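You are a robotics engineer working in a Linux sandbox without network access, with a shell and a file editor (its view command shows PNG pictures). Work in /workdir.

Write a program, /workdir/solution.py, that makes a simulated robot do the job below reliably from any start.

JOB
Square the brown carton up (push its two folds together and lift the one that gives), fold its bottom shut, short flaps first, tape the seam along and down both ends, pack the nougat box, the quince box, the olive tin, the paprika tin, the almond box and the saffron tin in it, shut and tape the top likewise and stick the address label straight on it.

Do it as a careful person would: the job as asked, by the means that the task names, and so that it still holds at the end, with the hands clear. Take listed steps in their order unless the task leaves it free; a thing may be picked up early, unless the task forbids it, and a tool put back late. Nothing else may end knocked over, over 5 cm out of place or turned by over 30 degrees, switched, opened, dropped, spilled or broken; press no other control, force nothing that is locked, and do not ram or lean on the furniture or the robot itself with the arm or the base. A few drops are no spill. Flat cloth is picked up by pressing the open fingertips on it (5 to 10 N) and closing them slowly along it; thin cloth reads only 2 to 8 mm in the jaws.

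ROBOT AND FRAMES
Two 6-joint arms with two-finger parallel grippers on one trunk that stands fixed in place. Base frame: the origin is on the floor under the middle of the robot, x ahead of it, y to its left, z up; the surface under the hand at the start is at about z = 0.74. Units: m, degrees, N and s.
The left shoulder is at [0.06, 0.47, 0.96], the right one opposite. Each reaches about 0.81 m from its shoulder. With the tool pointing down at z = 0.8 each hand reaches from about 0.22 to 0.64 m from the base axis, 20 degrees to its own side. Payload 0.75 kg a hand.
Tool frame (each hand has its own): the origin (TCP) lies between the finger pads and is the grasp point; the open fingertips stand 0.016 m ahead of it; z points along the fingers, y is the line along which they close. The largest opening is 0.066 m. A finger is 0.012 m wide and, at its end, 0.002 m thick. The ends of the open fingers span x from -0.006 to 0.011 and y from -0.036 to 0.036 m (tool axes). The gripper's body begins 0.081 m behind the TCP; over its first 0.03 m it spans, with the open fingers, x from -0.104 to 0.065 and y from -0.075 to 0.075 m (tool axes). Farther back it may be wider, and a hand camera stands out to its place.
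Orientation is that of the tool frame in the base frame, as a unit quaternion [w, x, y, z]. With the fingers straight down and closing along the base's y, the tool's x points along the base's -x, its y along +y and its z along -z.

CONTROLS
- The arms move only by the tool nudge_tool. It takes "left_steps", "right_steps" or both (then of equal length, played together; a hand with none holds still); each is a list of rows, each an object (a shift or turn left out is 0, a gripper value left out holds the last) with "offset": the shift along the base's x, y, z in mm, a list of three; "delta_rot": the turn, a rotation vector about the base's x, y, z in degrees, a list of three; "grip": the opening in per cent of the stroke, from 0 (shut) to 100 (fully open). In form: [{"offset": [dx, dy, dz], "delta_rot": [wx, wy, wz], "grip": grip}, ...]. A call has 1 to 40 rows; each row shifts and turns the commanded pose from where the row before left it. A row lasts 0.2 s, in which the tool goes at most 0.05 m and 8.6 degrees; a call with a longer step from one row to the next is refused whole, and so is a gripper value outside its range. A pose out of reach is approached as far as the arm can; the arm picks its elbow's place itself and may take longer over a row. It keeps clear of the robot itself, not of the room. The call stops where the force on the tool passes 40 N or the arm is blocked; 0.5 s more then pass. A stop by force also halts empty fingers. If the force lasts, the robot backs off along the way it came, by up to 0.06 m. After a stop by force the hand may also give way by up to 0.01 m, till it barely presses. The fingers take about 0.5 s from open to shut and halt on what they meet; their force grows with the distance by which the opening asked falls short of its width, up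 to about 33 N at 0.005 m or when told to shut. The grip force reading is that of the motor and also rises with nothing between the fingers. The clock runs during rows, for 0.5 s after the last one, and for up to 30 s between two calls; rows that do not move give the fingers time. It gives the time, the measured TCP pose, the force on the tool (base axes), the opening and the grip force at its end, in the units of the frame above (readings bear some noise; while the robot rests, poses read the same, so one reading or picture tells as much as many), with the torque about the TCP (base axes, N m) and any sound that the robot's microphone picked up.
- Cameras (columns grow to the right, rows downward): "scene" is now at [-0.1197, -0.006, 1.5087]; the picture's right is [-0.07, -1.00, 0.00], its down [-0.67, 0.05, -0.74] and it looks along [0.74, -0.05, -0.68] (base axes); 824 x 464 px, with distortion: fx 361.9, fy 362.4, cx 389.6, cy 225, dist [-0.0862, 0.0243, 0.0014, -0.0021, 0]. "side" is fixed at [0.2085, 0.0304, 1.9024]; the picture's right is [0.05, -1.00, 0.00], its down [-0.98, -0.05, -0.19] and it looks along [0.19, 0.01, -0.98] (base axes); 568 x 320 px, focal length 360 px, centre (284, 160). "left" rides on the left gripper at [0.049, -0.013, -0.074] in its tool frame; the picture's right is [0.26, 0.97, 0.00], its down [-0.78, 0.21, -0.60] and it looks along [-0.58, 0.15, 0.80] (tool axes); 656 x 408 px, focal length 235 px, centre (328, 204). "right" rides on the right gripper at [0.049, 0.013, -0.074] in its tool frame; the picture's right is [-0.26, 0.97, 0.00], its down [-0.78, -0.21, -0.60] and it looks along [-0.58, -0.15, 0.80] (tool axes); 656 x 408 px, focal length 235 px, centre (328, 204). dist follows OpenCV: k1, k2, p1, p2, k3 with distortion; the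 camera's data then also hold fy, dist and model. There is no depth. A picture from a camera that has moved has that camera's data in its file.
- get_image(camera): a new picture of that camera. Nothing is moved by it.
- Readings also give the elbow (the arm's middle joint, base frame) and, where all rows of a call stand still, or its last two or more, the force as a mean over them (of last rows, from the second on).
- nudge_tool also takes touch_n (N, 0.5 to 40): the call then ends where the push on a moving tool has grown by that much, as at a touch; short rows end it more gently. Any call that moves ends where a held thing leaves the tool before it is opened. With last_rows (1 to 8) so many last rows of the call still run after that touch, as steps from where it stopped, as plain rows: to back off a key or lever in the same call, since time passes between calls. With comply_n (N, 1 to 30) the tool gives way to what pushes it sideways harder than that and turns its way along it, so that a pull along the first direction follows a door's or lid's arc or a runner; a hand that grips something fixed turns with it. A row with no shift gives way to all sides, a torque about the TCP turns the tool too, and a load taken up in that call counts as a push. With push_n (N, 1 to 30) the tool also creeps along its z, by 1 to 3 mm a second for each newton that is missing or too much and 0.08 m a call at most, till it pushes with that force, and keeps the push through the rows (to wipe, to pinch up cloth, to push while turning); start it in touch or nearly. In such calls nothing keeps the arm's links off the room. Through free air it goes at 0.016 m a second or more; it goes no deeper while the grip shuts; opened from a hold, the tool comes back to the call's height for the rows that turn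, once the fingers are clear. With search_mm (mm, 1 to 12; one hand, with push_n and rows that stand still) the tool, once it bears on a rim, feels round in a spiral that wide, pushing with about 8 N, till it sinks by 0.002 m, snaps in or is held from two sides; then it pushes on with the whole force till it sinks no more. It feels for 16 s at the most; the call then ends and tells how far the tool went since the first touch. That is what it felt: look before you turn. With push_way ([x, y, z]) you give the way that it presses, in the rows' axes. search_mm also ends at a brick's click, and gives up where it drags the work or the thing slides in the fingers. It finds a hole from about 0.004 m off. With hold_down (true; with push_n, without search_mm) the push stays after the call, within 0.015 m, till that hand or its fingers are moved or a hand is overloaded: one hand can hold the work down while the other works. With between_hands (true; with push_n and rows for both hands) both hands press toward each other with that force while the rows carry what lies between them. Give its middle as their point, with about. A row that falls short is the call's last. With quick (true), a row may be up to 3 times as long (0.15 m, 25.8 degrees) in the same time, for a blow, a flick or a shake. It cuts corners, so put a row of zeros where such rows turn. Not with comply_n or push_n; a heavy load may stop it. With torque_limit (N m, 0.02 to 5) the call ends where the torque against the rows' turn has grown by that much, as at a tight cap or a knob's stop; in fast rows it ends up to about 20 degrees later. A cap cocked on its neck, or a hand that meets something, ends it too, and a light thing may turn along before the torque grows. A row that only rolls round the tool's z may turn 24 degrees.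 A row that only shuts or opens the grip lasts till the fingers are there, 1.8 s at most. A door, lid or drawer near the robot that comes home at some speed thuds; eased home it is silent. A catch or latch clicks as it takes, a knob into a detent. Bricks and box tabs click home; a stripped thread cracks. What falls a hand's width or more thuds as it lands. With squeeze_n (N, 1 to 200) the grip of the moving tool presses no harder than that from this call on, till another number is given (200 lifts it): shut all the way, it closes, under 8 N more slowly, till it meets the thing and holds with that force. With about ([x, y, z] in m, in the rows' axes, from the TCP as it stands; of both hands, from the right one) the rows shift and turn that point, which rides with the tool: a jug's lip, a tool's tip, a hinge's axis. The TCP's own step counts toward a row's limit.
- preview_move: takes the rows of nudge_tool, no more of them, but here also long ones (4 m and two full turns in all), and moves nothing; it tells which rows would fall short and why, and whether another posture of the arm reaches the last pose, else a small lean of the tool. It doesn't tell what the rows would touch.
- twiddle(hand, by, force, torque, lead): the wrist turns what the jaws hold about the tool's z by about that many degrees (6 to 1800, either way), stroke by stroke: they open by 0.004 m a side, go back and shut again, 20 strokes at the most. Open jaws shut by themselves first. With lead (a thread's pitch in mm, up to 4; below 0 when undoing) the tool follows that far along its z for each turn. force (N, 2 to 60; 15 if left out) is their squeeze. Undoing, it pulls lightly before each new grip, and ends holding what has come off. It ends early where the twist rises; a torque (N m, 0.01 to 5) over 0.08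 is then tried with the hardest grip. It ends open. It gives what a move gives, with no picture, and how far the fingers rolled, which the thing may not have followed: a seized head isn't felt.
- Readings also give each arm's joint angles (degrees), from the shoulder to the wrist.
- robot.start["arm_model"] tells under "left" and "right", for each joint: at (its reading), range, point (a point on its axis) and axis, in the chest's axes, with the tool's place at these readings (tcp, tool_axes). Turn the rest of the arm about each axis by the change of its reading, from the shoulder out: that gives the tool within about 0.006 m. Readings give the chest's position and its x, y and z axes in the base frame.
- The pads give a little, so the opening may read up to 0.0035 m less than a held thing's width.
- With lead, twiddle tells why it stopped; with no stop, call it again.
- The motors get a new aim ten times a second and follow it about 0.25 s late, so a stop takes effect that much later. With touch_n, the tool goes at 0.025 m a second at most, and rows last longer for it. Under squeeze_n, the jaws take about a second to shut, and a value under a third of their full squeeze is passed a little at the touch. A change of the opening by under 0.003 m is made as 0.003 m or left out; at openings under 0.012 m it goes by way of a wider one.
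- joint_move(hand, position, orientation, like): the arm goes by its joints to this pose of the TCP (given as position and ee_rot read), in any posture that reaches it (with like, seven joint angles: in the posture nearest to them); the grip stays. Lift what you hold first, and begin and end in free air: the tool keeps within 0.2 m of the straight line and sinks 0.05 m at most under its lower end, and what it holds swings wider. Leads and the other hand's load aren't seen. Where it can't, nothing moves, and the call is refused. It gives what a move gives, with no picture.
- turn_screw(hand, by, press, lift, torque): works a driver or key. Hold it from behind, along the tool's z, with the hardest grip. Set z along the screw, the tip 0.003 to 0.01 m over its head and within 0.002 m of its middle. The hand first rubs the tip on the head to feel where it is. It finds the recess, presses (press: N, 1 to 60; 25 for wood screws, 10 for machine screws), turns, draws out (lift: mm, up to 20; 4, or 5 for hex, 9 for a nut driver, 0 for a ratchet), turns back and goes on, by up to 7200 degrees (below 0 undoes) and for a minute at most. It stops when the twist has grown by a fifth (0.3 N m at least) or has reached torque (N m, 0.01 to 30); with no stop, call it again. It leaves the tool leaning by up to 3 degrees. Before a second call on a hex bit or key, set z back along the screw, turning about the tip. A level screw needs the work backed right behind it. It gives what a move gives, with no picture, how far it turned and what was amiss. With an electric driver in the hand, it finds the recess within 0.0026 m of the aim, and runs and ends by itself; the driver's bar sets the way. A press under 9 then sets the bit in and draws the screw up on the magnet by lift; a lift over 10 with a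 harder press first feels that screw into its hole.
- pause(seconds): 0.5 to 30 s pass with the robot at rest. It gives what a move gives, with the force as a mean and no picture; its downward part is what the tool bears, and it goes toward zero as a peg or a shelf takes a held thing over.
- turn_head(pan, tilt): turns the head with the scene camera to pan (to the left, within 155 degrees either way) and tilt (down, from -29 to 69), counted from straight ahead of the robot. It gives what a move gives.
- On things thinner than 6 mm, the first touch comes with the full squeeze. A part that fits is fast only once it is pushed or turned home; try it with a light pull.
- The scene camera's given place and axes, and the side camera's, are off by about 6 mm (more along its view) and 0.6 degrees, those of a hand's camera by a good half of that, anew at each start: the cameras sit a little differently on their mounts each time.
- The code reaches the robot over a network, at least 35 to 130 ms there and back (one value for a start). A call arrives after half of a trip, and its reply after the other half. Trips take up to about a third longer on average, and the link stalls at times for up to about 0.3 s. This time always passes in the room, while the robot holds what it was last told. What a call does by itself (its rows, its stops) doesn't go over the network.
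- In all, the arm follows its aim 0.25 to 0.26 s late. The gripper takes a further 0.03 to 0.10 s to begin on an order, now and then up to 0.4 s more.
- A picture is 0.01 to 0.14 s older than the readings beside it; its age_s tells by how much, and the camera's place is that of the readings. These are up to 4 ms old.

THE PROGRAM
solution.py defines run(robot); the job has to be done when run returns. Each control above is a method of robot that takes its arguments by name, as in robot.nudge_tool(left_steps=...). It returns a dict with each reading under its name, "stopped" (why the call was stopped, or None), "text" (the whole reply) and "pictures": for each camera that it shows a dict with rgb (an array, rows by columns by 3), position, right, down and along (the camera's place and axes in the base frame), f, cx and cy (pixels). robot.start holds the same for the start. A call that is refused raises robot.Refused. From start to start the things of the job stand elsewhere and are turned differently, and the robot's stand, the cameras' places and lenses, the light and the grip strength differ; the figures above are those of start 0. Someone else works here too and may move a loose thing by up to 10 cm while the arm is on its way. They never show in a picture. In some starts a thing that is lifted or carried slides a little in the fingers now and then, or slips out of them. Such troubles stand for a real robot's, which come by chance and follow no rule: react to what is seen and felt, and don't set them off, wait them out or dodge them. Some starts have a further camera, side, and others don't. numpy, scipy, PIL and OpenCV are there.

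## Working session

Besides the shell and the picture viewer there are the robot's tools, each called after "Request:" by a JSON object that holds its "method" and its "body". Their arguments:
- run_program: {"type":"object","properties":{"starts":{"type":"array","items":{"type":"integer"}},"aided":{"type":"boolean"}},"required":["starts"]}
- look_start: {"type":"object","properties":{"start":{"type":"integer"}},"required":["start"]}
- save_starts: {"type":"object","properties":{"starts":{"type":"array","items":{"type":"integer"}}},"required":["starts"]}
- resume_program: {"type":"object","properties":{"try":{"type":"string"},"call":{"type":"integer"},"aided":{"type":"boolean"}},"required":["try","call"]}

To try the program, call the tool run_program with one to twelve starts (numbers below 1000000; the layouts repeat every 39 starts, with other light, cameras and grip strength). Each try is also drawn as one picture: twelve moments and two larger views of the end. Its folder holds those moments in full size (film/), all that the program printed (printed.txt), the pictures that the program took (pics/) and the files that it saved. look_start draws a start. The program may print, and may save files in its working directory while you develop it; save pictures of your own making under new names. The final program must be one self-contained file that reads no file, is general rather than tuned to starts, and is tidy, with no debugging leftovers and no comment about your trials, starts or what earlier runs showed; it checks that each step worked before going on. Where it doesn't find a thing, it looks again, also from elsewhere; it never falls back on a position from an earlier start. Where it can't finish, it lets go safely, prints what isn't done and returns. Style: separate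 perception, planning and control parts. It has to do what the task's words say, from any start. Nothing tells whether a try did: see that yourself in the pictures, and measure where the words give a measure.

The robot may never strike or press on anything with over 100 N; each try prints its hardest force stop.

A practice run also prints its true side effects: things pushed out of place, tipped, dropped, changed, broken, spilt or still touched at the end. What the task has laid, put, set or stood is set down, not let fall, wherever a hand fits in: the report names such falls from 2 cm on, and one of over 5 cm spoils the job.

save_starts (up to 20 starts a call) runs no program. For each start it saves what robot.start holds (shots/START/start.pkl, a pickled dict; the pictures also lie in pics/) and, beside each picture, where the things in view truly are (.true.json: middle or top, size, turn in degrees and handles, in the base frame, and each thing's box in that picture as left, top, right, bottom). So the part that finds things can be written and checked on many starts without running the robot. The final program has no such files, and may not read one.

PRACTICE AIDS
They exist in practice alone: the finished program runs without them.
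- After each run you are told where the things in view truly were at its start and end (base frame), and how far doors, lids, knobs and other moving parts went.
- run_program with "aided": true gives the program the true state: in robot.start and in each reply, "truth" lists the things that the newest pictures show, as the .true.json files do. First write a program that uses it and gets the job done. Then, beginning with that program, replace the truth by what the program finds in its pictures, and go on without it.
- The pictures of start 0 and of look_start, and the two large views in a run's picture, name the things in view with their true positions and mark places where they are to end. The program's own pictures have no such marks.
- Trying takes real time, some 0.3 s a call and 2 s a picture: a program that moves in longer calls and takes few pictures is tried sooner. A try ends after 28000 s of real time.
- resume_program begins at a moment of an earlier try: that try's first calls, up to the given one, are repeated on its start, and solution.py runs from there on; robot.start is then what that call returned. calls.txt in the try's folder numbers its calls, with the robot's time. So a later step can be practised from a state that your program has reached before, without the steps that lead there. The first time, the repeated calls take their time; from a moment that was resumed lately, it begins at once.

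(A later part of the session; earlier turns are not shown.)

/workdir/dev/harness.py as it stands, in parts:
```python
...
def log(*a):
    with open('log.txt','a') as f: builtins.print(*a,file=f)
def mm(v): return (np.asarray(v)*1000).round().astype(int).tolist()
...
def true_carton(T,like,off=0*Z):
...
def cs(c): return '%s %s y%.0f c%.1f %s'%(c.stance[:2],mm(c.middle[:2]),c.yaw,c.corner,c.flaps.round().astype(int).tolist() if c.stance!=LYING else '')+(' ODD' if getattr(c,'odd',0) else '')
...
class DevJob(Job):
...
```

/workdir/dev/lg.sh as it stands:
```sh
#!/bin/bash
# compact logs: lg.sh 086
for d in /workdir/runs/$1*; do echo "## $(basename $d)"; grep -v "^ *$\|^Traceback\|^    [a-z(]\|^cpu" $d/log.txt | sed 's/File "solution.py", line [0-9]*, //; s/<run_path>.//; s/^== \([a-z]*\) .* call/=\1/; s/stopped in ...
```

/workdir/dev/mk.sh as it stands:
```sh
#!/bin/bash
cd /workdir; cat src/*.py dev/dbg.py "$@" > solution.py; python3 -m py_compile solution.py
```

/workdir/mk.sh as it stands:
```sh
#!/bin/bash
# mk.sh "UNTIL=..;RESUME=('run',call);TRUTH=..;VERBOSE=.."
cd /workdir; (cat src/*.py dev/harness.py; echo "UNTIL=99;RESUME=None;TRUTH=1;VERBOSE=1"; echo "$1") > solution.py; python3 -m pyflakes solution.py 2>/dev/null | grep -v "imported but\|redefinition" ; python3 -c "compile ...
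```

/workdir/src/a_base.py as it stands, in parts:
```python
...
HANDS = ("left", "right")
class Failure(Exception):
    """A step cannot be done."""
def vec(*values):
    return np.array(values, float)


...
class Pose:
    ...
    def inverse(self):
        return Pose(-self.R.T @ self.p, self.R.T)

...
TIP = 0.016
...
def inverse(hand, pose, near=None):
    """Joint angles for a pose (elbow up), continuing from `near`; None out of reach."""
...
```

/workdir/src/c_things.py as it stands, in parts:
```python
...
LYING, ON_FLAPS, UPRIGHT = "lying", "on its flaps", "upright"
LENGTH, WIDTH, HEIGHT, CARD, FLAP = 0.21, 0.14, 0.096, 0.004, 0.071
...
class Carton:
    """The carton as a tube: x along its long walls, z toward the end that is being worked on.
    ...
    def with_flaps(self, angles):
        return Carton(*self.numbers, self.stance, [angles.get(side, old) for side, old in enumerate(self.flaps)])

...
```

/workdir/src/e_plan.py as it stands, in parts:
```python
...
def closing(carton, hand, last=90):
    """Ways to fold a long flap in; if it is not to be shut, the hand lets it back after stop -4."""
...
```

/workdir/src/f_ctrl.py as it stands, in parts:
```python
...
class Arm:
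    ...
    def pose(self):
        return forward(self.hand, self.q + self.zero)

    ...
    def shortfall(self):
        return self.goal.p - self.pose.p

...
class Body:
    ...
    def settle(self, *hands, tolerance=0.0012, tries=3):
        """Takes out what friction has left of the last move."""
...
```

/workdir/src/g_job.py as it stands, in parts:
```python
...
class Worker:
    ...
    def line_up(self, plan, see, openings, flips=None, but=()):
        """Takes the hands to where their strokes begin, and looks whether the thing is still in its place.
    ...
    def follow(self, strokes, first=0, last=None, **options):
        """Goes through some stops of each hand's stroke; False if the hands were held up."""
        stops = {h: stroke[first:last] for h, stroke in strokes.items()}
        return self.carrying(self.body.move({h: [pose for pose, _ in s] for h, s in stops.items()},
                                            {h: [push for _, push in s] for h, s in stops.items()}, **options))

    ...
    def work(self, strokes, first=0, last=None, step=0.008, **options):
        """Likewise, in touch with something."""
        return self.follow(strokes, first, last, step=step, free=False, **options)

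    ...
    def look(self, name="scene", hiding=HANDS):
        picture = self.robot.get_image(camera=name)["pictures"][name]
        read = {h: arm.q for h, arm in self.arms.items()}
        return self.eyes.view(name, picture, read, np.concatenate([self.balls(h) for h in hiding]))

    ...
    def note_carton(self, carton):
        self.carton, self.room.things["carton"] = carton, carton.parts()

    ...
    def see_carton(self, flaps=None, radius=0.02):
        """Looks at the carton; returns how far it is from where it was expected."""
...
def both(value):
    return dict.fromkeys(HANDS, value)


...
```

```bash
cd /workdir && cat > dev/extra.py <<'E'
def _flf(s,last):
    strokes = s.line_up(lambda: {h: closing(s.carton, h, last) for h in HANDS}, s.see_carton, both(0))
    s.follow(strokes, 1, 3); s.body.settle(*HANDS); c0=s.carton
    for i in range(3,len(strokes['left'])):
        s.work(strokes,i,i+1); s.look(); c=true_carton(s.seen,c0.with_flaps(dict.fromkeys(range(4),-99)),s.off)
        if not c: continue
        tips=[c.pose.inverse()@(s.arms[h].pose@vec(.0025,0,TIP))-Z*HEIGHT/2 for h in HANDS]
        log(i,cs(c),[mm(t) for t in tips],[mm(s.arms[h].shortfall@c0.pose.R) for h in HANDS])
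    raise Failure('x')
DevJob.fold_long_flaps=_flf
E
./mk.sh "UNTIL=4;RESUME=[('109_start170',85)];TRUTH=0;VERBOSE=0
$(cat dev/extra.py)"
```

```text
(no output)
```

Request:
{"method": "resume_program", "body": {"try": "109_start170", "call": 85, "aided": true}}

```text
start 170: the program ran to its end; ended at 312 s after 74 calls; force stops 0; side effects: none; picture: runs/110_start170/film.png
truly, at the start (base frame, m): brown carton middle [0.46, 0.067, 0.742], turned -98.0 degrees; nougat box middle [0.54, 0.489, 0.762], turned -28.0 degrees; brown carton inside top [0.418, 0.073, 0.813], turned -98.0 degrees; quince box middle [0.456, 0.443, 0.767], turned -28.0 degrees; olive tin middle [0.547, 0.394, 0.765], turned -28.0 degrees; paprika tin middle [0.409, 0.378, 0.77], turned -28.0 degrees; almond box middle [0.509, 0.324, 0.768], turned -28.0 degrees; saffron tin middle [0.429, 0.294, 0.762], turned -28.0 degrees; address label middle [0.517, -0.44, 0.815], turned -121.0 degrees; brown carton back bottom flap middle [0.358, -0.06, 0.751], turned to 0.0 degrees (shut 90.0, open 0.0); brown carton front bottom flap middle [0.377, 0.078, 0.742], turned to 0.0 degrees (shut 90.0, open 0.0); goods board middle [0.492, 0.401, 0.745], turned -28.0 degrees; brown carton left bottom flap middle [0.385, 0.113, 0.748], turned to 0.0 degrees (shut 90.0, open 0.0); brown carton back wall middle [0.441, -0.071, 0.751], turned to 178.0 degrees (shut 90.0, open 0.0); brown carton left wall middle [0.465, 0.102, 0.748], turned to 2.0 degrees (shut 90.0, open 0.0); brown carton back top flap middle [0.524, -0.083, 0.751], turned to 0.0 degrees (shut 90.0, open 0.0)
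truly, at the end (base frame, m): brown carton middle [0.315, -0.005, 0.859], turned -146.0 degrees; nougat box middle [0.54, 0.489, 0.762], turned -28.0 degrees; quince box middle [0.456, 0.443, 0.767], turned -28.0 degrees; olive tin middle [0.547, 0.394, 0.765], turned -28.0 degrees; paprika tin middle [0.409, 0.378, 0.77], turned -28.0 degrees; almond box middle [0.509, 0.324, 0.768], turned -28.0 degrees; saffron tin middle [0.429, 0.294, 0.762], turned -28.0 degrees; address label middle [0.517, -0.44, 0.815], turned -121.0 degrees; label feeder middle [0.55, -0.459, 0.777], turned -121.0 degrees; goods board middle [0.492, 0.401, 0.745], turned -28.0 degrees; brown carton back bottom flap middle [0.381, -0.104, 0.933], turned to 42.7 degrees (shut 90.0, open 0.0); brown carton right bottom flap middle [0.296, -0.105, 0.905], turned to 86.5 degrees (shut 90.0, open 0.0); brown carton back wall middle [0.395, -0.124, 0.859], turned to 90.6 degrees (shut 90.0, open 0.0); brown carton right wall middle [0.266, -0.125, 0.859], turned to 89.4 degrees (shut 90.0, open 0.0); green tape gun middle [0.543, -0.257, 0.769], turned 17.0 degrees
truly, parts that move: brown carton back bottom flap turns from 90 (shut) to 0 (open) degrees: 0 at the start, -10.2 to 85.4 on the way, 42.7 at the end; brown carton front bottom flap turns from 90 (shut) to 0 (open) degrees: 0 at the start, -1.7 to 89.8 on the way, 52 at the end; brown carton left bottom flap turns from 90 (shut) to 0 (open) degrees: 0 at the start, 0 to 140.1 on the way, 87.3 at the end; brown carton back wall turns from 90 (shut) to 0 (open) degrees: 178 at the start, 45 to 178 on the way, 90.6 at the end; brown carton left wall turns from 90 (shut) to 0 (open) degrees: 2 at the start, 2 to 135 on the way, 89.4 at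 the end; brown carton back top flap turns from 90 (shut) to 0 (open) degrees: 0 at the start, 0 to 0.2 on the way, 0.2 at the end; brown carton left top flap turns from 90 (shut) to 0 (open) degrees: 0 at the start, 0 to 0 on the way, 0 at the end; brown carton front top flap turns from 90 (shut) to 0 (open) degrees: 0 at the start, 0 to 1.5 on the way, 1.4 at the end
```

```bash
cd /workdir && dev/lg.sh 110 200 | head -20
```

```text
## 110_start170
=folding 85 t182 
3 on [352, -62] y33 c89.6 [84, -1, 85, 0] [[-2, 85, 51], [0, -80, 54]] [[1, 1, 1], [-1, 1, -1]]
4 on [352, -61] y34 c89.6 [84, 1, 85, 2] [[-3, 76, 51], [-1, -74, 54]] [[2, 0, 2], [-2, 3, -1]]
5 on [352, -62] y33 c89.6 [84, 8, 85, 7] [[-4, 68, 51], [0, -69, 53]] [[1, 0, 2], [-2, 7, -1]]
6 on [353, -63] y34 c89.3 [84, 16, 85, 12] [[-4, 62, 49], [1, -65, 50]] [[2, -1, 2], [-3, 12, 0]]
7 on [352, -62] y34 c89.3 [84, 26, 85, 17] [[-4, 52, 46], [2, -61, 44]] [[2, -1, 2], [-4, 16, 3]]
8 on [352, -60] y34 c89.9 [85, 38, 85, 21] [[-5, 42, 40], [3, -60, 40]] [[1, -1, 4], [-6, 19, 1]]
9 on [351, -60] y34 c89.9 [86, 47, 86, 30] [[-5, 36, 35], [4, -54, 36]] [[2, -1, 4], [-6, 19, 1]]
10 on [352, -60] y34 c89.9 [87, 56, 87, 40] [[-5, 31, 30], [3, -48, 32]] [[1, -1, 3], [-6, 17, 0]]
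11 on [352, -61] y34 c89.9 [88, 64, 88, 49] [[-6, 28, 24], [4, -43, 28]] [[2, -1, 3], [-6, 16, -1]]
12 on [352, -61] y34 c89.9 [88, 73, 88, 61] [[-5, 24, 18], [4, -39, 23]] [[1, 0, 3], [-6, 15, -2]]
13 on [352, -61] y34 c89.9 [89, 82, 89, 73] [[-5, 21, 12], [4, -37, 17]] [[1, 0, 4], [-6, 15, -2]]
14 on [352, -60] y34 c89.9 [90, 89, 90, 85] [[-5, 19, 5], [3, -35, 11]] [[1, 0, 3], [-6, 14, -2]]
  in run
  in shut_bottom
  in shut_long_flaps
  in _flf
Failure: x
```

```bash
cd /workdir && cat > dev/extra.py <<'E'
def _show(s,i,c0):
    s.look(); c=true_carton(s.seen,c0.with_flaps(dict.fromkeys(range(4),-99)),s.off)
    if c: log(i,cs(c),[mm(c.pose.inverse()@(s.arms[h].pose@vec(.0025,0,TIP))-Z*HEIGHT/2) for h in HANDS],[mm(s.arms[h].shortfall@c0.pose.R) for h in HANDS],(s.arms['right'].force@c0.pose.R).round())
def _sb(s):
    s.note_carton(Carton(.364,-.065,33,89.2,ON_FLAPS,(86,36,84,4))); s.see_carton()
    strokes = s.line_up(lambda: {h: closing(s.carton, h, 90) for h in HANDS}, s.see_carton, both(0))
    s.follow(strokes, 1, 3); s.body.settle(*HANDS); c0=s.carton
    for h in HANDS:
        for i in range(3,15,3): s.work({h:strokes[h]},i,i+3); _show(s,h[0]+str(i),c0)
    raise Failure('x')
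DevJob.shut_bottom=_sb
E
./mk.sh "UNTIL=4;RESUME=[('109_start170',85)];TRUTH=0;VERBOSE=0
$(cat dev/extra.py)"
```

```text
(no output)
```

Request:
{"method": "resume_program", "body": {"try": "109_start170", "call": 180, "aided": true}}

```text
start 170: the program ran to its end; ended at 418 s after 28 calls; force stops 0; side effects: none; picture: runs/111_start170/film.png
truly, at the start (base frame, m): brown carton middle [0.46, 0.067, 0.742], turned -98.0 degrees; nougat box middle [0.54, 0.489, 0.762], turned -28.0 degrees; brown carton inside top [0.418, 0.073, 0.813], turned -98.0 degrees; quince box middle [0.456, 0.443, 0.767], turned -28.0 degrees; olive tin middle [0.547, 0.394, 0.765], turned -28.0 degrees; paprika tin middle [0.409, 0.378, 0.77], turned -28.0 degrees; almond box middle [0.509, 0.324, 0.768], turned -28.0 degrees; saffron tin middle [0.429, 0.294, 0.762], turned -28.0 degrees; address label middle [0.517, -0.44, 0.815], turned -121.0 degrees; brown carton back bottom flap middle [0.358, -0.06, 0.751], turned to 0.0 degrees (shut 90.0, open 0.0); brown carton front bottom flap middle [0.377, 0.078, 0.742], turned to 0.0 degrees (shut 90.0, open 0.0); goods board middle [0.492, 0.401, 0.745], turned -28.0 degrees; brown carton left bottom flap middle [0.385, 0.113, 0.748], turned to 0.0 degrees (shut 90.0, open 0.0); brown carton back wall middle [0.441, -0.071, 0.751], turned to 178.0 degrees (shut 90.0, open 0.0); brown carton left wall middle [0.465, 0.102, 0.748], turned to 2.0 degrees (shut 90.0, open 0.0); brown carton back top flap middle [0.524, -0.083, 0.751], turned to 0.0 degrees (shut 90.0, open 0.0)
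truly, at the end (base frame, m): brown carton middle [0.323, 0.0, 0.859], turned -147.0 degrees; nougat box middle [0.54, 0.489, 0.762], turned -28.0 degrees; brown carton inside top [0.362, -0.061, 0.901], turned -147.0 degrees; quince box middle [0.456, 0.443, 0.767], turned -28.0 degrees; olive tin middle [0.547, 0.394, 0.765], turned -28.0 degrees; paprika tin middle [0.409, 0.378, 0.77], turned -28.0 degrees; almond box middle [0.509, 0.324, 0.768], turned -28.0 degrees; saffron tin middle [0.429, 0.294, 0.762], turned -28.0 degrees; address label middle [0.517, -0.44, 0.815], turned -121.0 degrees; label feeder middle [0.55, -0.459, 0.777], turned -121.0 degrees; goods board middle [0.492, 0.401, 0.745], turned -28.0 degrees; brown carton back bottom flap middle [0.396, -0.119, 0.943], turned to 6.2 degrees (shut 90.0, open 0.0); brown carton right bottom flap middle [0.301, -0.101, 0.906], turned to 85.1 degrees (shut 90.0, open 0.0); brown carton back wall middle [0.398, -0.123, 0.859], turned to 91.2 degrees (shut 90.0, open 0.0); brown carton right wall middle [0.271, -0.119, 0.859], turned to 88.8 degrees (shut 90.0, open 0.0); green tape gun middle [0.543, -0.257, 0.769], turned 17.0 degrees
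truly, parts that move: brown carton back bottom flap turns from 90 (shut) to 0 (open) degrees: 0 at the start, 0 to 13.4 on the way, 6.2 at the end; brown carton front bottom flap turns from 90 (shut) to 0 (open) degrees: 0 at the start, -1.8 to 90.3 on the way, 44.8 at the end; brown carton left bottom flap turns from 90 (shut) to 0 (open) degrees: 0 at the start, 0 to 142.2 on the way, 87.3 at the end; brown carton back wall turns from 90 (shut) to 0 (open) degrees: 178 at the start, 89.7 to 178 on the way, 91.2 at the end; brown carton left wall turns from 90 (shut) to 0 (open) degrees: 2 at the start, 2 to 90.3 on the way, 88.8 at the end; brown carton back top flap turns from 90 (shut) to 0 (open) degrees: 0 at the start, -0.6 to 0.8 on the way, 0.8 at the end; brown carton right bottom flap turns from 90 (shut) to 0 (open) degrees: -0 at the start, -0 to 139.2 on the way, 85.1 at the end; brown carton right wall turns from 90 (shut) to 0 (open) degrees: 88.8 at the start, 87.2 to 90.3 on the way, 88.8 at the end
```

```bash
cd /workdir && dev/lg.sh 111 200 | head -12
```

```text
## 111_start170
=folding 85 t379 
l3 on [365, -68] y33 c89.2 [86, 38, 84, 4] [[-3, 40, 44], [1, -93, 53]] [[1, 1, -4], [-3, 1, 0]] [-4.  1. -1.]
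l6 on [365, -69] y33 c89.2 [87, 51, 86, 4] [[-3, 32, 35], [1, -93, 54]] [[0, 2, -4], [-3, 1, -1]] [-4.  1. -1.]
l9 on [365, -69] y33 c89.2 [88, 66, 88, 4] [[-3, 25, 25], [1, -93, 54]] [[-1, 3, -4], [-3, 1, -1]] [-5.  1. -0.]
l12 on [366, -69] y33 c89.2 [89, 81, 89, 4] [[-4, 21, 12], [1, -92, 54]] [[0, 4, -4], [-4, 1, -1]] [-3.  0. -0.]
r3 on [365, -69] y33 c89.2 [89, 83, 89, 13] [[-3, 21, 11], [-1, -64, 52]] [[0, 3, -3], [-1, 8, -1]] [ 4. -4. -1.]
r6 on [355, -52] y33 c89.1 [90, 90, 90, 13] [[-3, 3, 8], [0, -62, 37]] [[-1, 2, 0], [-2, 9, 3]] [ 1. -6.  3.]
r9 on [341, -31] y32 c88.9 [89, 78, 89, 6] ODD [[-3, -23, 6], [-4, -63, 19]] [[0, 2, 2], [3, -4, 7]] [ 1. -0.  2.]
r12 on [338, -27] y32 c88.9 [89, 74, 88, 6] ODD [[-1, -27, 6], [-3, -68, -1]] [[-1, 2, 3], [2, 3, 9]] [1. 0. 1.]
  in run
  in _sb
```

```bash
cd /workdir && wc -l src/*.py dev/*.py && ls runs | tail -20 && cat mk.sh
```

```text
   212 src/a_base.py
   344 src/b_vision.py
   418 src/c_things.py
    90 src/d_eyes.py
   743 src/e_plan.py
   253 src/f_ctrl.py
   844 src/g_job.py
    13 dev/ana.py
    59 dev/calfit.py
    27 dev/camfit.py
    12 dev/crop.py
    95 dev/dbg.py
    64 dev/dry.py
     0 dev/dry_extra.py
     5 dev/ed.py
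    11 dev/extra.py
   163 dev/harness.py
    36 dev/kin.py
    14 dev/lay.py
    35 dev/lib0.py
    85 dev/lib1.py
    43 dev/mock.py
    13 dev/mont.py
     5 dev/st.py
    19 dev/top.py
    36 dev/vis0.py
    52 dev/vz.py
  3691 total
108_start132
108_start134
108_start135
108_start136
108_start161
108_start170
109_start152
109_start158
109_start161
109_start166
109_start167
109_start168
109_start170
109_start171
109_start173
109_start174
109_start175
109_start177
110_start170
111_start170
#!/bin/bash
# mk.sh "UNTIL=..;RESUME=('run',call);TRUTH=..;VERBOSE=.."
cd /workdir; (cat src/*.py dev/harness.py; echo "UNTIL=99;RESUME=None;TRUTH=1;VERBOSE=1"; echo "$1") > solution.py; python3 -m pyflakes solution.py 2>/dev/null | grep -v "imported but\|redefinition" ; python3 -c "compile(open('solution.py').read(),'s','exec')"
```

```bash
cd /workdir && cat src/g_job.py | sed -n 1,520p
```

```text
# ======================================================================================
# Control: moving about, looking, and keeping track of the things
# ======================================================================================

SURE = 0.45
MOVED = 0.015
TAPE_SHOWS = 0.04


class Slipped(Failure):
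    """A thing no longer sits in the hand as it should."""


class Worker:
    """The robot with its eyes, and what it knows of the room."""

    def __init__(self, robot):
        self.robot, self.body, self.eyes, self.room = robot, Body(robot), Eyes(robot.start), Room()
        self.arms = self.body.arms
        self.loads, self.taken = dict.fromkeys(HANDS), dict.fromkeys(HANDS)
        self.carton = self.gun = self.gun_found = self.label = None
        self.grip = GUN_GRIP
        self.goods, self.piles, self.overview = {}, dict(EMPTY), None

    def balls(self, hand):
        arm = self.arms[hand]
        return arm_balls(hand, arm.q + arm.zero, arm.opening, self.loads[hand])

    def gap_at(self, hand, but=(), opening=None):
        """A function that tells how much room a list of postures of this arm has."""
        other, opening = self.balls(OTHER[hand]), self.arms[hand].opening if opening is None else opening

        def gap(postures):
            balls = np.concatenate([arm_balls(hand, q, opening, self.loads[hand]) for q in postures])
            return min(self.room.gaps(balls, but).min(), 1 if OTHER[hand] in but else between(balls, other).min())
        return gap

    def go_to(self, hand, q, opening=None, **options):
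        """Takes an arm round everything to this posture."""
        arm = self.arms[hand]
        gap_at = self.gap_at(hand, opening=max(arm.opening, opening or 0))
        for _ in range(3):
            way = route(hand, arm.wanted + arm.zero, q, gap_at)
            if self.carrying(self.body.travel({hand: way}, grip=None if opening is None else {hand: opening}, **options)):
                return
        raise Failure(f"the {hand} arm is held up on its way")

    def park(self, *hands):
        for hand in hands:
            self.go_to(hand, PARK[hand])

    def approach(self, hand, strokes, opening=None, flips=(False,), but=()):
        """Takes the hand to the start of the best of these strokes, and returns that."""
        gap_at = self.gap_at(hand, ("carton", "table", *but), opening)
        margin, index, q = best_stroke(hand, strokes, gap_at, self.arms[hand].q, flips)
        if margin < -25:
            raise Failure(f"the {hand} hand has no room to work")
        self.go_to(hand, q, opening)
        return strokes[index]

    def line_up(self, plan, see, openings, flips=None, but=()):
        """Takes the hands to where their strokes begin, and looks whether the thing is still in its place.

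        plan() gives the strokes that each hand may choose from; see() tells how far the thing has moved.
        """
        for _ in range(4):
            ways = plan()
            chosen = {h: self.approach(h, strokes, openings[h], (flips or {}).get(h, (False,)), (*ways, *but))
                      for h, strokes in ways.items()}
            if see() < MOVED:
                return {h: most_like(chosen[h], strokes) for h, strokes in plan().items()}
        raise Failure("the thing does not stay in its place")

    def follow(self, strokes, first=0, last=None, **options):
        """Goes through some stops of each hand's stroke; False if the hands were held up."""
        stops = {h: stroke[first:last] for h, stroke in strokes.items()}
        return self.carrying(self.body.move({h: [pose for pose, _ in s] for h, s in stops.items()},
                                            {h: [push for _, push in s] for h, s in stops.items()}, **options))

    def carrying(self, outcome):
        """Passes the outcome of a move on, unless a hand has lost its load in it."""
        for hand, arm in self.arms.items():
            if self.loads[hand] is not None and (arm.opening < 0.012 or not outcome and self.body.grip(hand, 0) < 0.012):
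                self.loads[hand] = self.taken[hand] = None
                raise Slipped(f"the {hand} hand has lost what it held")
        return outcome

    def work(self, strokes, first=0, last=None, step=0.008, **options):
        """Likewise, in touch with something."""
        return self.follow(strokes, first, last, step=step, free=False, **options)

    def back_off(self, hand, *offsets):
        """The hand stops pressing and goes through these offsets from where it is."""
        return self.follow({hand: [stop(self.arms[hand].goal + offset) for offset in (0 * Z, *offsets)]}, step=0.015)

    def withdraw(self, *hands):
        """The hands stop pressing and draw back, upward along their fingers."""
        tools = {h: self.arms[h].goal for h in hands}
        self.follow({h: [stop(tool + (Z * 0.5 - tool.R[:, 2]) * back) for back in (0, 0.05)] for h, tool in tools.items()}, step=0.012)

    def grasp(self, strokes, force, load=None):
        """Shuts the hand on a thing, at stop 2 of its stroke."""
        (hand, stroke), = strokes.items()
        self.body.grip(hand, 0, squeeze_n=force)
        self.loads[hand], self.taken[hand] = load, stroke

    def release(self, hand, opening):
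        self.loads[hand] = self.taken[hand] = None
        self.body.grip(hand, opening)

    def let_go(self):
        """Puts back what the hands hold, and takes them out of the way."""
        for hand in reversed(HANDS):
            with contextlib.suppress(Failure, self.robot.Refused):
                self.back_off(hand, Z * 0.04)
            with contextlib.suppress(Failure, self.robot.Refused):
                if self.taken[hand]:
                    strokes = {hand: self.taken[hand][::-1]}
                    self.approach(hand, [strokes[hand]], flips=(False, True), but=set(self.room.things) - {"platform"})
                    self.work(strokes, 1, -2)
                    self.release(hand, self.arms[hand].opening + 0.014)
                    self.follow(strokes, -2)
                self.park(hand)

    def hold(self, seconds):
        self.body.take(self.robot.pause(seconds=seconds))

    def look(self, name="scene", hiding=HANDS):
        picture = self.robot.get_image(camera=name)["pictures"][name]
        read = {h: arm.q for h, arm in self.arms.items()}
        return self.eyes.view(name, picture, read, np.concatenate([self.balls(h) for h in hiding]))

    def look_closely(self, hand, points, height=0.2, offsets=(0.05, 0.12), aside=0):
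        """A picture of these points by the hand's camera."""
        postures = viewpoints(hand, self.eyes.mounts[hand], np.atleast_2d(points), (height, height + 0.05), offsets,
                              self.gap_at(hand), aside)
        if not postures:
            raise Failure(f"the {hand} camera finds no place to look from")
        self.go_to(hand, min(postures, key=lambda q: norm(q - self.arms[hand].q)), rest=1)
        return self.look(hand)

    def idle_hand(self):
        return min(HANDS, key=lambda h: norm(self.arms[h].push) + bool(self.taken[h]))

    def seek(self, name, find, view, hand, middle):
        """What find makes of the view or, if that is not sure, of what the hand sees from above."""
        thing, score = find(view)
        for height in (0.33, 0.24):
            if score < SURE:
                thing, score = max((thing, score), find(self.look_closely(hand, middle, height)), key=lambda item: item[1])
        if score < SURE / 2:
            raise Failure(f"the {name} is not to be seen")
        return thing

    def note_carton(self, carton):
        self.carton, self.room.things["carton"] = carton, carton.parts()

    def note_gun(self, gun):
        self.gun, self.room.things["gun"] = gun, whole_gun(gun)

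    def note_feeder(self, parts):
        self.label, self.room.things["feeder"] = parts[0], parts

    def note_goods(self, name, box):
        self.goods[name], self.room.things[name] = box, [box]

    def see_carton(self, flaps=None, radius=0.02):
        """Looks at the carton; returns how far it is from where it was expected."""
        expected, view = self.carton, self.look()
        carton, backing = find_carton(expected, view, radius, flaps)
        if backing < SURE:
            carton, backing = max((carton, backing), find_carton(expected, view, 0.13, flaps), key=lambda item: item[1])
        if backing < SURE / 2:
            carton = self.seek("carton", lambda v: find_carton(expected, v, 0.13, flaps), self.look(), self.idle_hand(), expected.middle)
        self.note_carton(carton)
        return carton.gap(expected)

    def see_which(self, *expected):
        """Notes the carton as the first of these that the picture bears out about as well as any."""
        view = self.look()
        for radius in (0.04, 0.15):
            found = [find_carton(guess, view, radius) for guess in expected]
            best = max(backing for _, backing in found)
            if best > 0.75:
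                break
        self.note_carton(next(carton for carton, backing in found if backing > best - 0.05))
        return self.carton

    def see_lying_carton(self):
        self.note_carton(find_lying_carton(self.carton, self.look())[0])

    def see_gun(self):
        expected = self.gun @ GUN_CENTRE
        gun, score = find_gun(self.look(), expected, 0.13)
        if norm(gun @ GUN_CENTRE - expected) < 0.025 or score < SURE:
            return 0
        self.note_gun(gun)
        self.see_gun_closely()
        return norm(gun @ GUN_CENTRE - expected)

    def see_gun_closely(self):
        for _ in range(3):
            middle, view = self.gun @ GUN_CENTRE, self.look_closely("right", self.gun @ GUN_BALLS[:, :3], 0.22)
            gun, backing = gun_close_up(self.gun, view)
            if backing > SURE:
                return self.note_gun(gun)
            self.park("right")
            self.note_gun(self.seek("tape gun", lambda v: find_gun(v, middle, 0.2), self.look(), "right", middle))

    def goods_but(self, name):
        return [box for other, box in self.goods.items() if other != name]

    def see_goods(self, name):
        expected = self.goods[name]
        box, score = box_close_up(expected, self.look("left"), self.goods_but(name))
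        if score < SURE:
            box, score = find_goods(name, self.look(), expected.pose.p, 0.15, expected.pose.p[2] - expected.half[2],
                                    2 * expected.half)
        self.note_goods(name, box)
        return norm(box.pose.p - expected.pose.p) + 0.0005 * abs(wrap(yaw_of(box.pose) - yaw_of(expected.pose), 180))

    def see_feeder_closely(self):
        middle = self.label.pose.p
        view = self.look_closely("right", middle, 0.2)
        self.note_feeder(self.seek("label feeder", lambda v: find_feeder([v], middle, 0.13), view, "right", middle))

    def see_feeder(self):
        parts, backing = feeder_close_up(self.label, self.look("right"))
        if backing < SURE:
            self.see_feeder_closely()
            return MOVED
        self.note_feeder(parts)
        return 0

    def see_gun_in_hand(self, on_lid=False):
        """Notes how the gun sits in the jaws now; raises Slipped if it cannot be worked with like that."""
        arm = self.arms["right"]
        gun, score = find_held_gun(arm.pose @ self.grip.inverse(), self.grip.p, self.look(hiding=("left",)), self.carton.parts())
        if score > 0.5:
            gap = gun.p[2] - self.carton.top[2] - ROLLER
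            self.grip = (gun - Z * min(gap, 0.004) * on_lid).inverse() @ arm.pose
        if self.grip.p[2] > GUN_GRIP.p[2] + 0.014 or self.grip.gap(GUN_GRIP)[1] > 16:
            raise Slipped("the tape gun has slid in the hand")


# ======================================================================================
# Control: the steps of the job
# ======================================================================================

def one_way(strokes):
    return {hand: [stroke] for hand, stroke in strokes.items()}


def both(value):
    return dict.fromkeys(HANDS, value)


class Job(Worker):
    """Each step checks its own result, and raises Failure if it cannot be had."""

    def survey(self):
        """Finds the things, and from the flat carton the errors of cameras and joints."""
        self.room.things["unknown"] = [block((0, -1, 0), (1, 1, 0.82))]
        self.park(*HANDS)
        self.body.take(self.robot.turn_head(pan=0, tilt=52))
        view = self.look()
        for _ in range(3):
            carton = self.seek("flat carton", find_flat_carton, view, "left", vec(0.42, 0.05, TABLE))
            views = [view] + [v for hand in HANDS for v in self.look_around(hand, carton.middle)] + [self.look()]
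            view = views[-1]
            if norm(find_flat_carton(view)[0].middle - carton.middle) < 0.004:
                break
        carton, _ = self.eyes.calibrate(carton, views)
        turned = by_its_creases(carton, views)
        carton = carton if turned is carton else self.eyes.calibrate(turned, views)[0]
        self.note_carton(carton.moved((*carton.numbers[:2], wrap(carton.yaw + 90) - 90)))
        for hand in HANDS:
            self.arms[hand].zero = self.eyes.zero(hand)
        self.find_the_rest(self.look())
        del self.room.things["unknown"]
        self.see_gun_closely()
        self.gun_found, self.room.gun_home = self.gun, gun_place(self.room, self.gun, self.carton)
        if self.room.gun_home is not self.gun:
            with contextlib.suppress(Slipped):
                self.take_gun()
            self.put_gun_back()
        self.park(*HANDS)

    def look_around(self, hand, target):
        postures = viewpoints(hand, self.eyes.mounts[hand], target[None], (0.26, 0.34), (0.08, 0.2), self.gap_at(hand))
        views = []
        for q in shortest_tour(self.arms[hand].q, self.eyes.telling_postures(hand, postures[::len(postures) // 60 or 1], 8)):
            self.go_to(hand, q, rest=1)
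            views.append(self.look(hand))
        self.park(hand)
        return views

    def find_the_rest(self, view):
        leaflet, score = find_leaflet(view)
        if score > 0.6:
            self.room.things["leaflet"] = leaflet
        board = self.room.things["board"] = self.seek("board", find_board, view, "left", vec(0.48, 0.38, TABLE))
        middle = board[0].pose.p
        for name in GOODS:
            self.note_goods(name, self.seek(name, lambda v: find_goods(name, v, middle, 0.17, TABLE + BOARD[2]), view, "left", middle))
        middle = vec(0.43, -0.28, TABLE)
        self.note_gun(self.seek("tape gun", lambda v: find_gun(v, middle, 0.22), view, "right", middle))
        middle = vec(0.48, -0.45, TABLE)
        self.note_feeder(self.seek("label feeder", lambda v: find_feeder([v], middle, 0.18), view, "right", middle))

    def lay_ready(self):
        """Drags the flat carton to where both its folds can be pushed."""
        for _ in range(7):
            goal = squaring_place(self.room, self.carton)
            if self.carton.gap(goal) < MOVED:
                return

            def next_place():
                return part_way(self.carton, goal, 50 / max(abs(goal.yaw - self.carton.yaw), 50))

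            strokes = self.line_up(lambda: one_way(dragging(self.carton, next_place())), self.see_carton, both(0))
            self.follow(strokes, 1, 2)
            self.work(strokes, 2, -2)
            self.follow(strokes, -2)
            self.note_carton(next_place())
            self.see_carton(radius=0.06)

    def square_up(self):
        higher = 0
        for _ in range(8):
            if self.carton.corner > 25:
                self.take_folds()
                self.overbend(15)
            else:
                self.lay_ready()
                higher += self.pop_open(higher)
            self.park(*HANDS)
            self.see_lying_carton()
            if self.carton.corner > 80:
                return
        raise Failure("the carton does not stay square")

    def pop_open(self, higher):
        """Opens the flat carton; if its fold does not give, returns how much higher the right hand is to meet it next time."""
        strokes = self.line_up(lambda: one_way(popping(self.carton, higher)), self.see_carton, both(0.066))
        self.follow(strokes, 1, 2)
        self.body.settle(*HANDS)
        self.follow(strokes, 2, 3)
        self.work(strokes, 3, 4, step=0.005)
        self.work(strokes, 4, 5, step=0.005)
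        span = norm(self.arms["left"].pose.p - self.arms["right"].pose.p)
        for i in range(5, len(strokes["left"])):
            self.work(strokes, i, i + 1, step=0.005)
            given = norm(self.arms["left"].pose.p - self.arms["right"].pose.p) < span - 0.008
            if given:
                break
        self.work(squeezing(self.carton, [(35, 0.003, 6), (45, 0.003, 5)]), turn=3)
        if find_carton(popped(self.carton), self.look(), 0.03)[1] > 0.6:
            self.overbend(15)
            return 0
        self.work({hand: stroke[4:2:-1] for hand, stroke in strokes.items()})
        self.withdraw(*HANDS)
        return -0.0015 if given else 0.0015

    def take_folds(self):
        def plan():
            strokes = squeezing(self.carton, [(self.carton.corner, lead, 0) for lead in (-0.017, 0.002)])
            return {hand: [led_in(stroke, Z * 0.05)] for hand, stroke in strokes.items()}

        self.work(self.line_up(plan, self.see_carton, both(0.066)), 1)

    def overbend(self, seconds):
        """Holds the carton well past square, so that it springs back to square."""
        start = max(55, self.carton.corner)
        self.work(squeezing(self.carton, [(a, 0.002, 3) for a in np.linspace(start, 138, 9)]), step=0.012, turn=4)
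        self.hold(seconds)
        back = squeezing(self.carton, [(a, 0.003, 0) for a in np.linspace(125, start + 10, 6)] + [(start, 0, 0), (start, -0.02, 0)])
        self.work(back, step=0.012, turn=4)
        self.body.move({hand: self.arms[hand].goal + Z * 0.1 for hand in HANDS})
        self.note_carton(Carton(*(self.carton.middle - self.carton.u * 0.02 * cosd(self.carton.corner))[:2], self.carton.yaw, 90, LYING))

    def stand_up(self):
        """Stands the carton with its bottom up."""
        for _ in range(3):
            lying, goal = self.carton, folding_place(self.room, self.carton)
            strokes = self.line_up(lambda: {"right": standing_up(self.carton, goal)}, self.see_carton, {"right": 0.04})
            self.follow(strokes, 1, 2, step=0.015)
            self.work(strokes, 2, 3, step=0.005, grip={"right": 0}, rest=2)
            self.work(strokes, 3, -1, step=0.03)
            self.body.grip("right", 0.03)
            self.follow(strokes, -1)
            self.note_carton(goal)
            self.park("right")
            if self.see_which(goal.opened(), goal, lying).stance == ON_FLAPS:
                return
        raise Failure("the carton does not stand")

    def shift(self, hand, goal):
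        strokes = self.line_up(lambda: {hand: shifting(self.carton, goal)}, self.see_carton, {hand: 0.03})
        self.follow(strokes, 1, 2)
        self.body.grip(hand, 0, squeeze_n=200)
        self.work(strokes, 2, -1, step=0.015)
        self.body.grip(hand, 0.03)
        self.follow(strokes, -1)

    def clasp(self, goal):
        strokes = self.line_up(lambda: {h: clasping(self.carton, goal, h) for h in HANDS}, self.see_carton, both(0.048),
                               both((False, True)))
        self.follow(strokes, 1, 2)
        self.body.settle(*HANDS)
        self.work(strokes, 2, -2, turn=2)
        self.follow(strokes, -2)

    def bring_to(self, place, yaw):
        """Slides the standing carton till it is where this planner wants it, its x pointing about this way."""
        for _ in range(4):
            self.note_carton(self.carton.facing(yaw))
            goal = self.carton.moved(place(self.room, self.carton).numbers[:3])
            if self.carton.gap(goal) < 0.012:
                return
            hands, goal = sliding(self.room, self.carton, goal)
            if hands == HANDS:
                self.clasp(goal)
            else:
                self.shift(hands[0], goal)
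            self.note_carton(goal)
            self.park(*HANDS)
            self.see_carton(radius=0.04)

    def true_up(self, tolerance):
        """The flaps pass one another only if the walls stand square."""
        beyond, lack = 4.5, 0
        for _ in range(5):
            if abs(SQUARE - self.carton.corner) < tolerance:
                return
            self.bring_to(folding_place, -90)
            before, lack = lack, SQUARE - self.carton.corner
            if before:
                beyond = min(beyond + abs(lack), 40) if lack * before > 0 else 1
            strokes = self.line_up(lambda: {h: truing(self.carton, h, beyond) for h in HANDS}, self.see_carton, both(0.046),
                                   both((False, True)))
            self.follow(strokes, 1, 2)
            self.body.settle(*HANDS)
            self.work(strokes, 2, 4, step=0.005)
            self.follow(strokes, 4)
            self.park(*HANDS)
            self.see_which(*(self.carton.opened(corner) for corner in (90, 82, self.carton.corner)))

    def fold_short_flaps(self, more=0):
        """One that stays too high is folded again, that much deeper."""
        bottom = self.carton.stance == ON_FLAPS
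        for more in range(more, more + 13, 4):
            if bottom:
                self.true_up(1.2)
                self.bring_to(folding_place, -90)
            strokes = self.line_up(lambda: {h: [overfolding(self.carton, h, more)] for h in HANDS}, self.see_carton,
                                   both(0.03 * bottom))
            self.follow(strokes, 1, 2)
            self.body.settle(*HANDS)
            self.work(strokes, 2, 9, step=0.006)
            self.body.insist(*HANDS)
            self.hold(15)
            self.work(strokes, 9, -1, step=0.01)
            self.follow(strokes, -1)
            self.park(*HANDS)
            self.see_which(*(self.carton.with_flaps({FAR: far, NEAR: near}) for far in (83, 0) for near in (83, 0)),
                           *(self.carton.opened(corner) for corner in (60, 75) if bottom))
            self.see_carton({FAR: (-20, 92), NEAR: (-20, 92)})
            if min(self.carton.flaps[[FAR, NEAR]]) > SHUT_ENOUGH[self.carton.stance] - more / 2:
                return
        raise Failure("the short flaps do not stay folded")

    def shut_bottom(self):
        self.fold_short_flaps()
        self.shut_long_flaps()

    def fold_long_flaps(self, last):
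        """Both at once, which keeps the carton in its place, unless one is well ahead; False if they jam."""
        strokes = self.line_up(lambda: {h: closing(self.carton, h, last) for h in HANDS}, self.see_carton, both(0))
        self.follow(strokes, 1, 3)
        self.body.settle(*HANDS)
        left, right = self.carton.flaps[[LEFT, RIGHT]]
        if max(left, right) > max(25, min(left, right) + 18):
            return all(self.work({h: strokes[h]}, 3) for h in HANDS[::1 if left > right else -1])
        return self.work(strokes, 3)

    def raise_long_flaps(self):
        for _ in range(3):
            if not self.fold_long_flaps(RAISED):
                self.withdraw(*HANDS)
            self.note_carton(self.carton.with_flaps({LEFT: 7, RIGHT: 7}))
            self.park(*HANDS)
            self.see_carton(dict.fromkeys((LEFT, RIGHT), (-90, 30)), 0.04)
            if min(self.carton.flaps[[LEFT, RIGHT]]) > -35:
                return

    def shut_long_flaps(self):
        """Leaves the left hand holding both down."""
        for _ in range(4):
            self.bring_to(taping_station, 33)
            short = self.carton.flaps[[FAR, NEAR]]
            if self.fold_long_flaps(90) and self.span_long_flaps():
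                return
            self.withdraw(*HANDS)
            self.park(*HANDS)
            self.see_which(*(self.carton.with_flaps(dict(enumerate((short[0], left, short[1], right))))
                             for left in (0, 35) for right in (0, 35)))
            self.see_carton(dict.fromkeys((LEFT, RIGHT), (-20, 90)))
            if max(self.carton.flaps[[LEFT, RIGHT]]) < sprung_back(self.carton) - 10:
                self.ease_jam()
            elif self.carton.stance == ON_FLAPS:
                self.true_up(1.6)
        raise Failure("the long flaps do not shut")

    def ease_jam(self):
        """Neither long flap got past the short ones, so these are folded flatter."""
        self.note_carton(self.carton.with_flaps(dict.fromkeys((FAR, NEAR), 78)))
        if self.carton.stance == ON_FLAPS:
```

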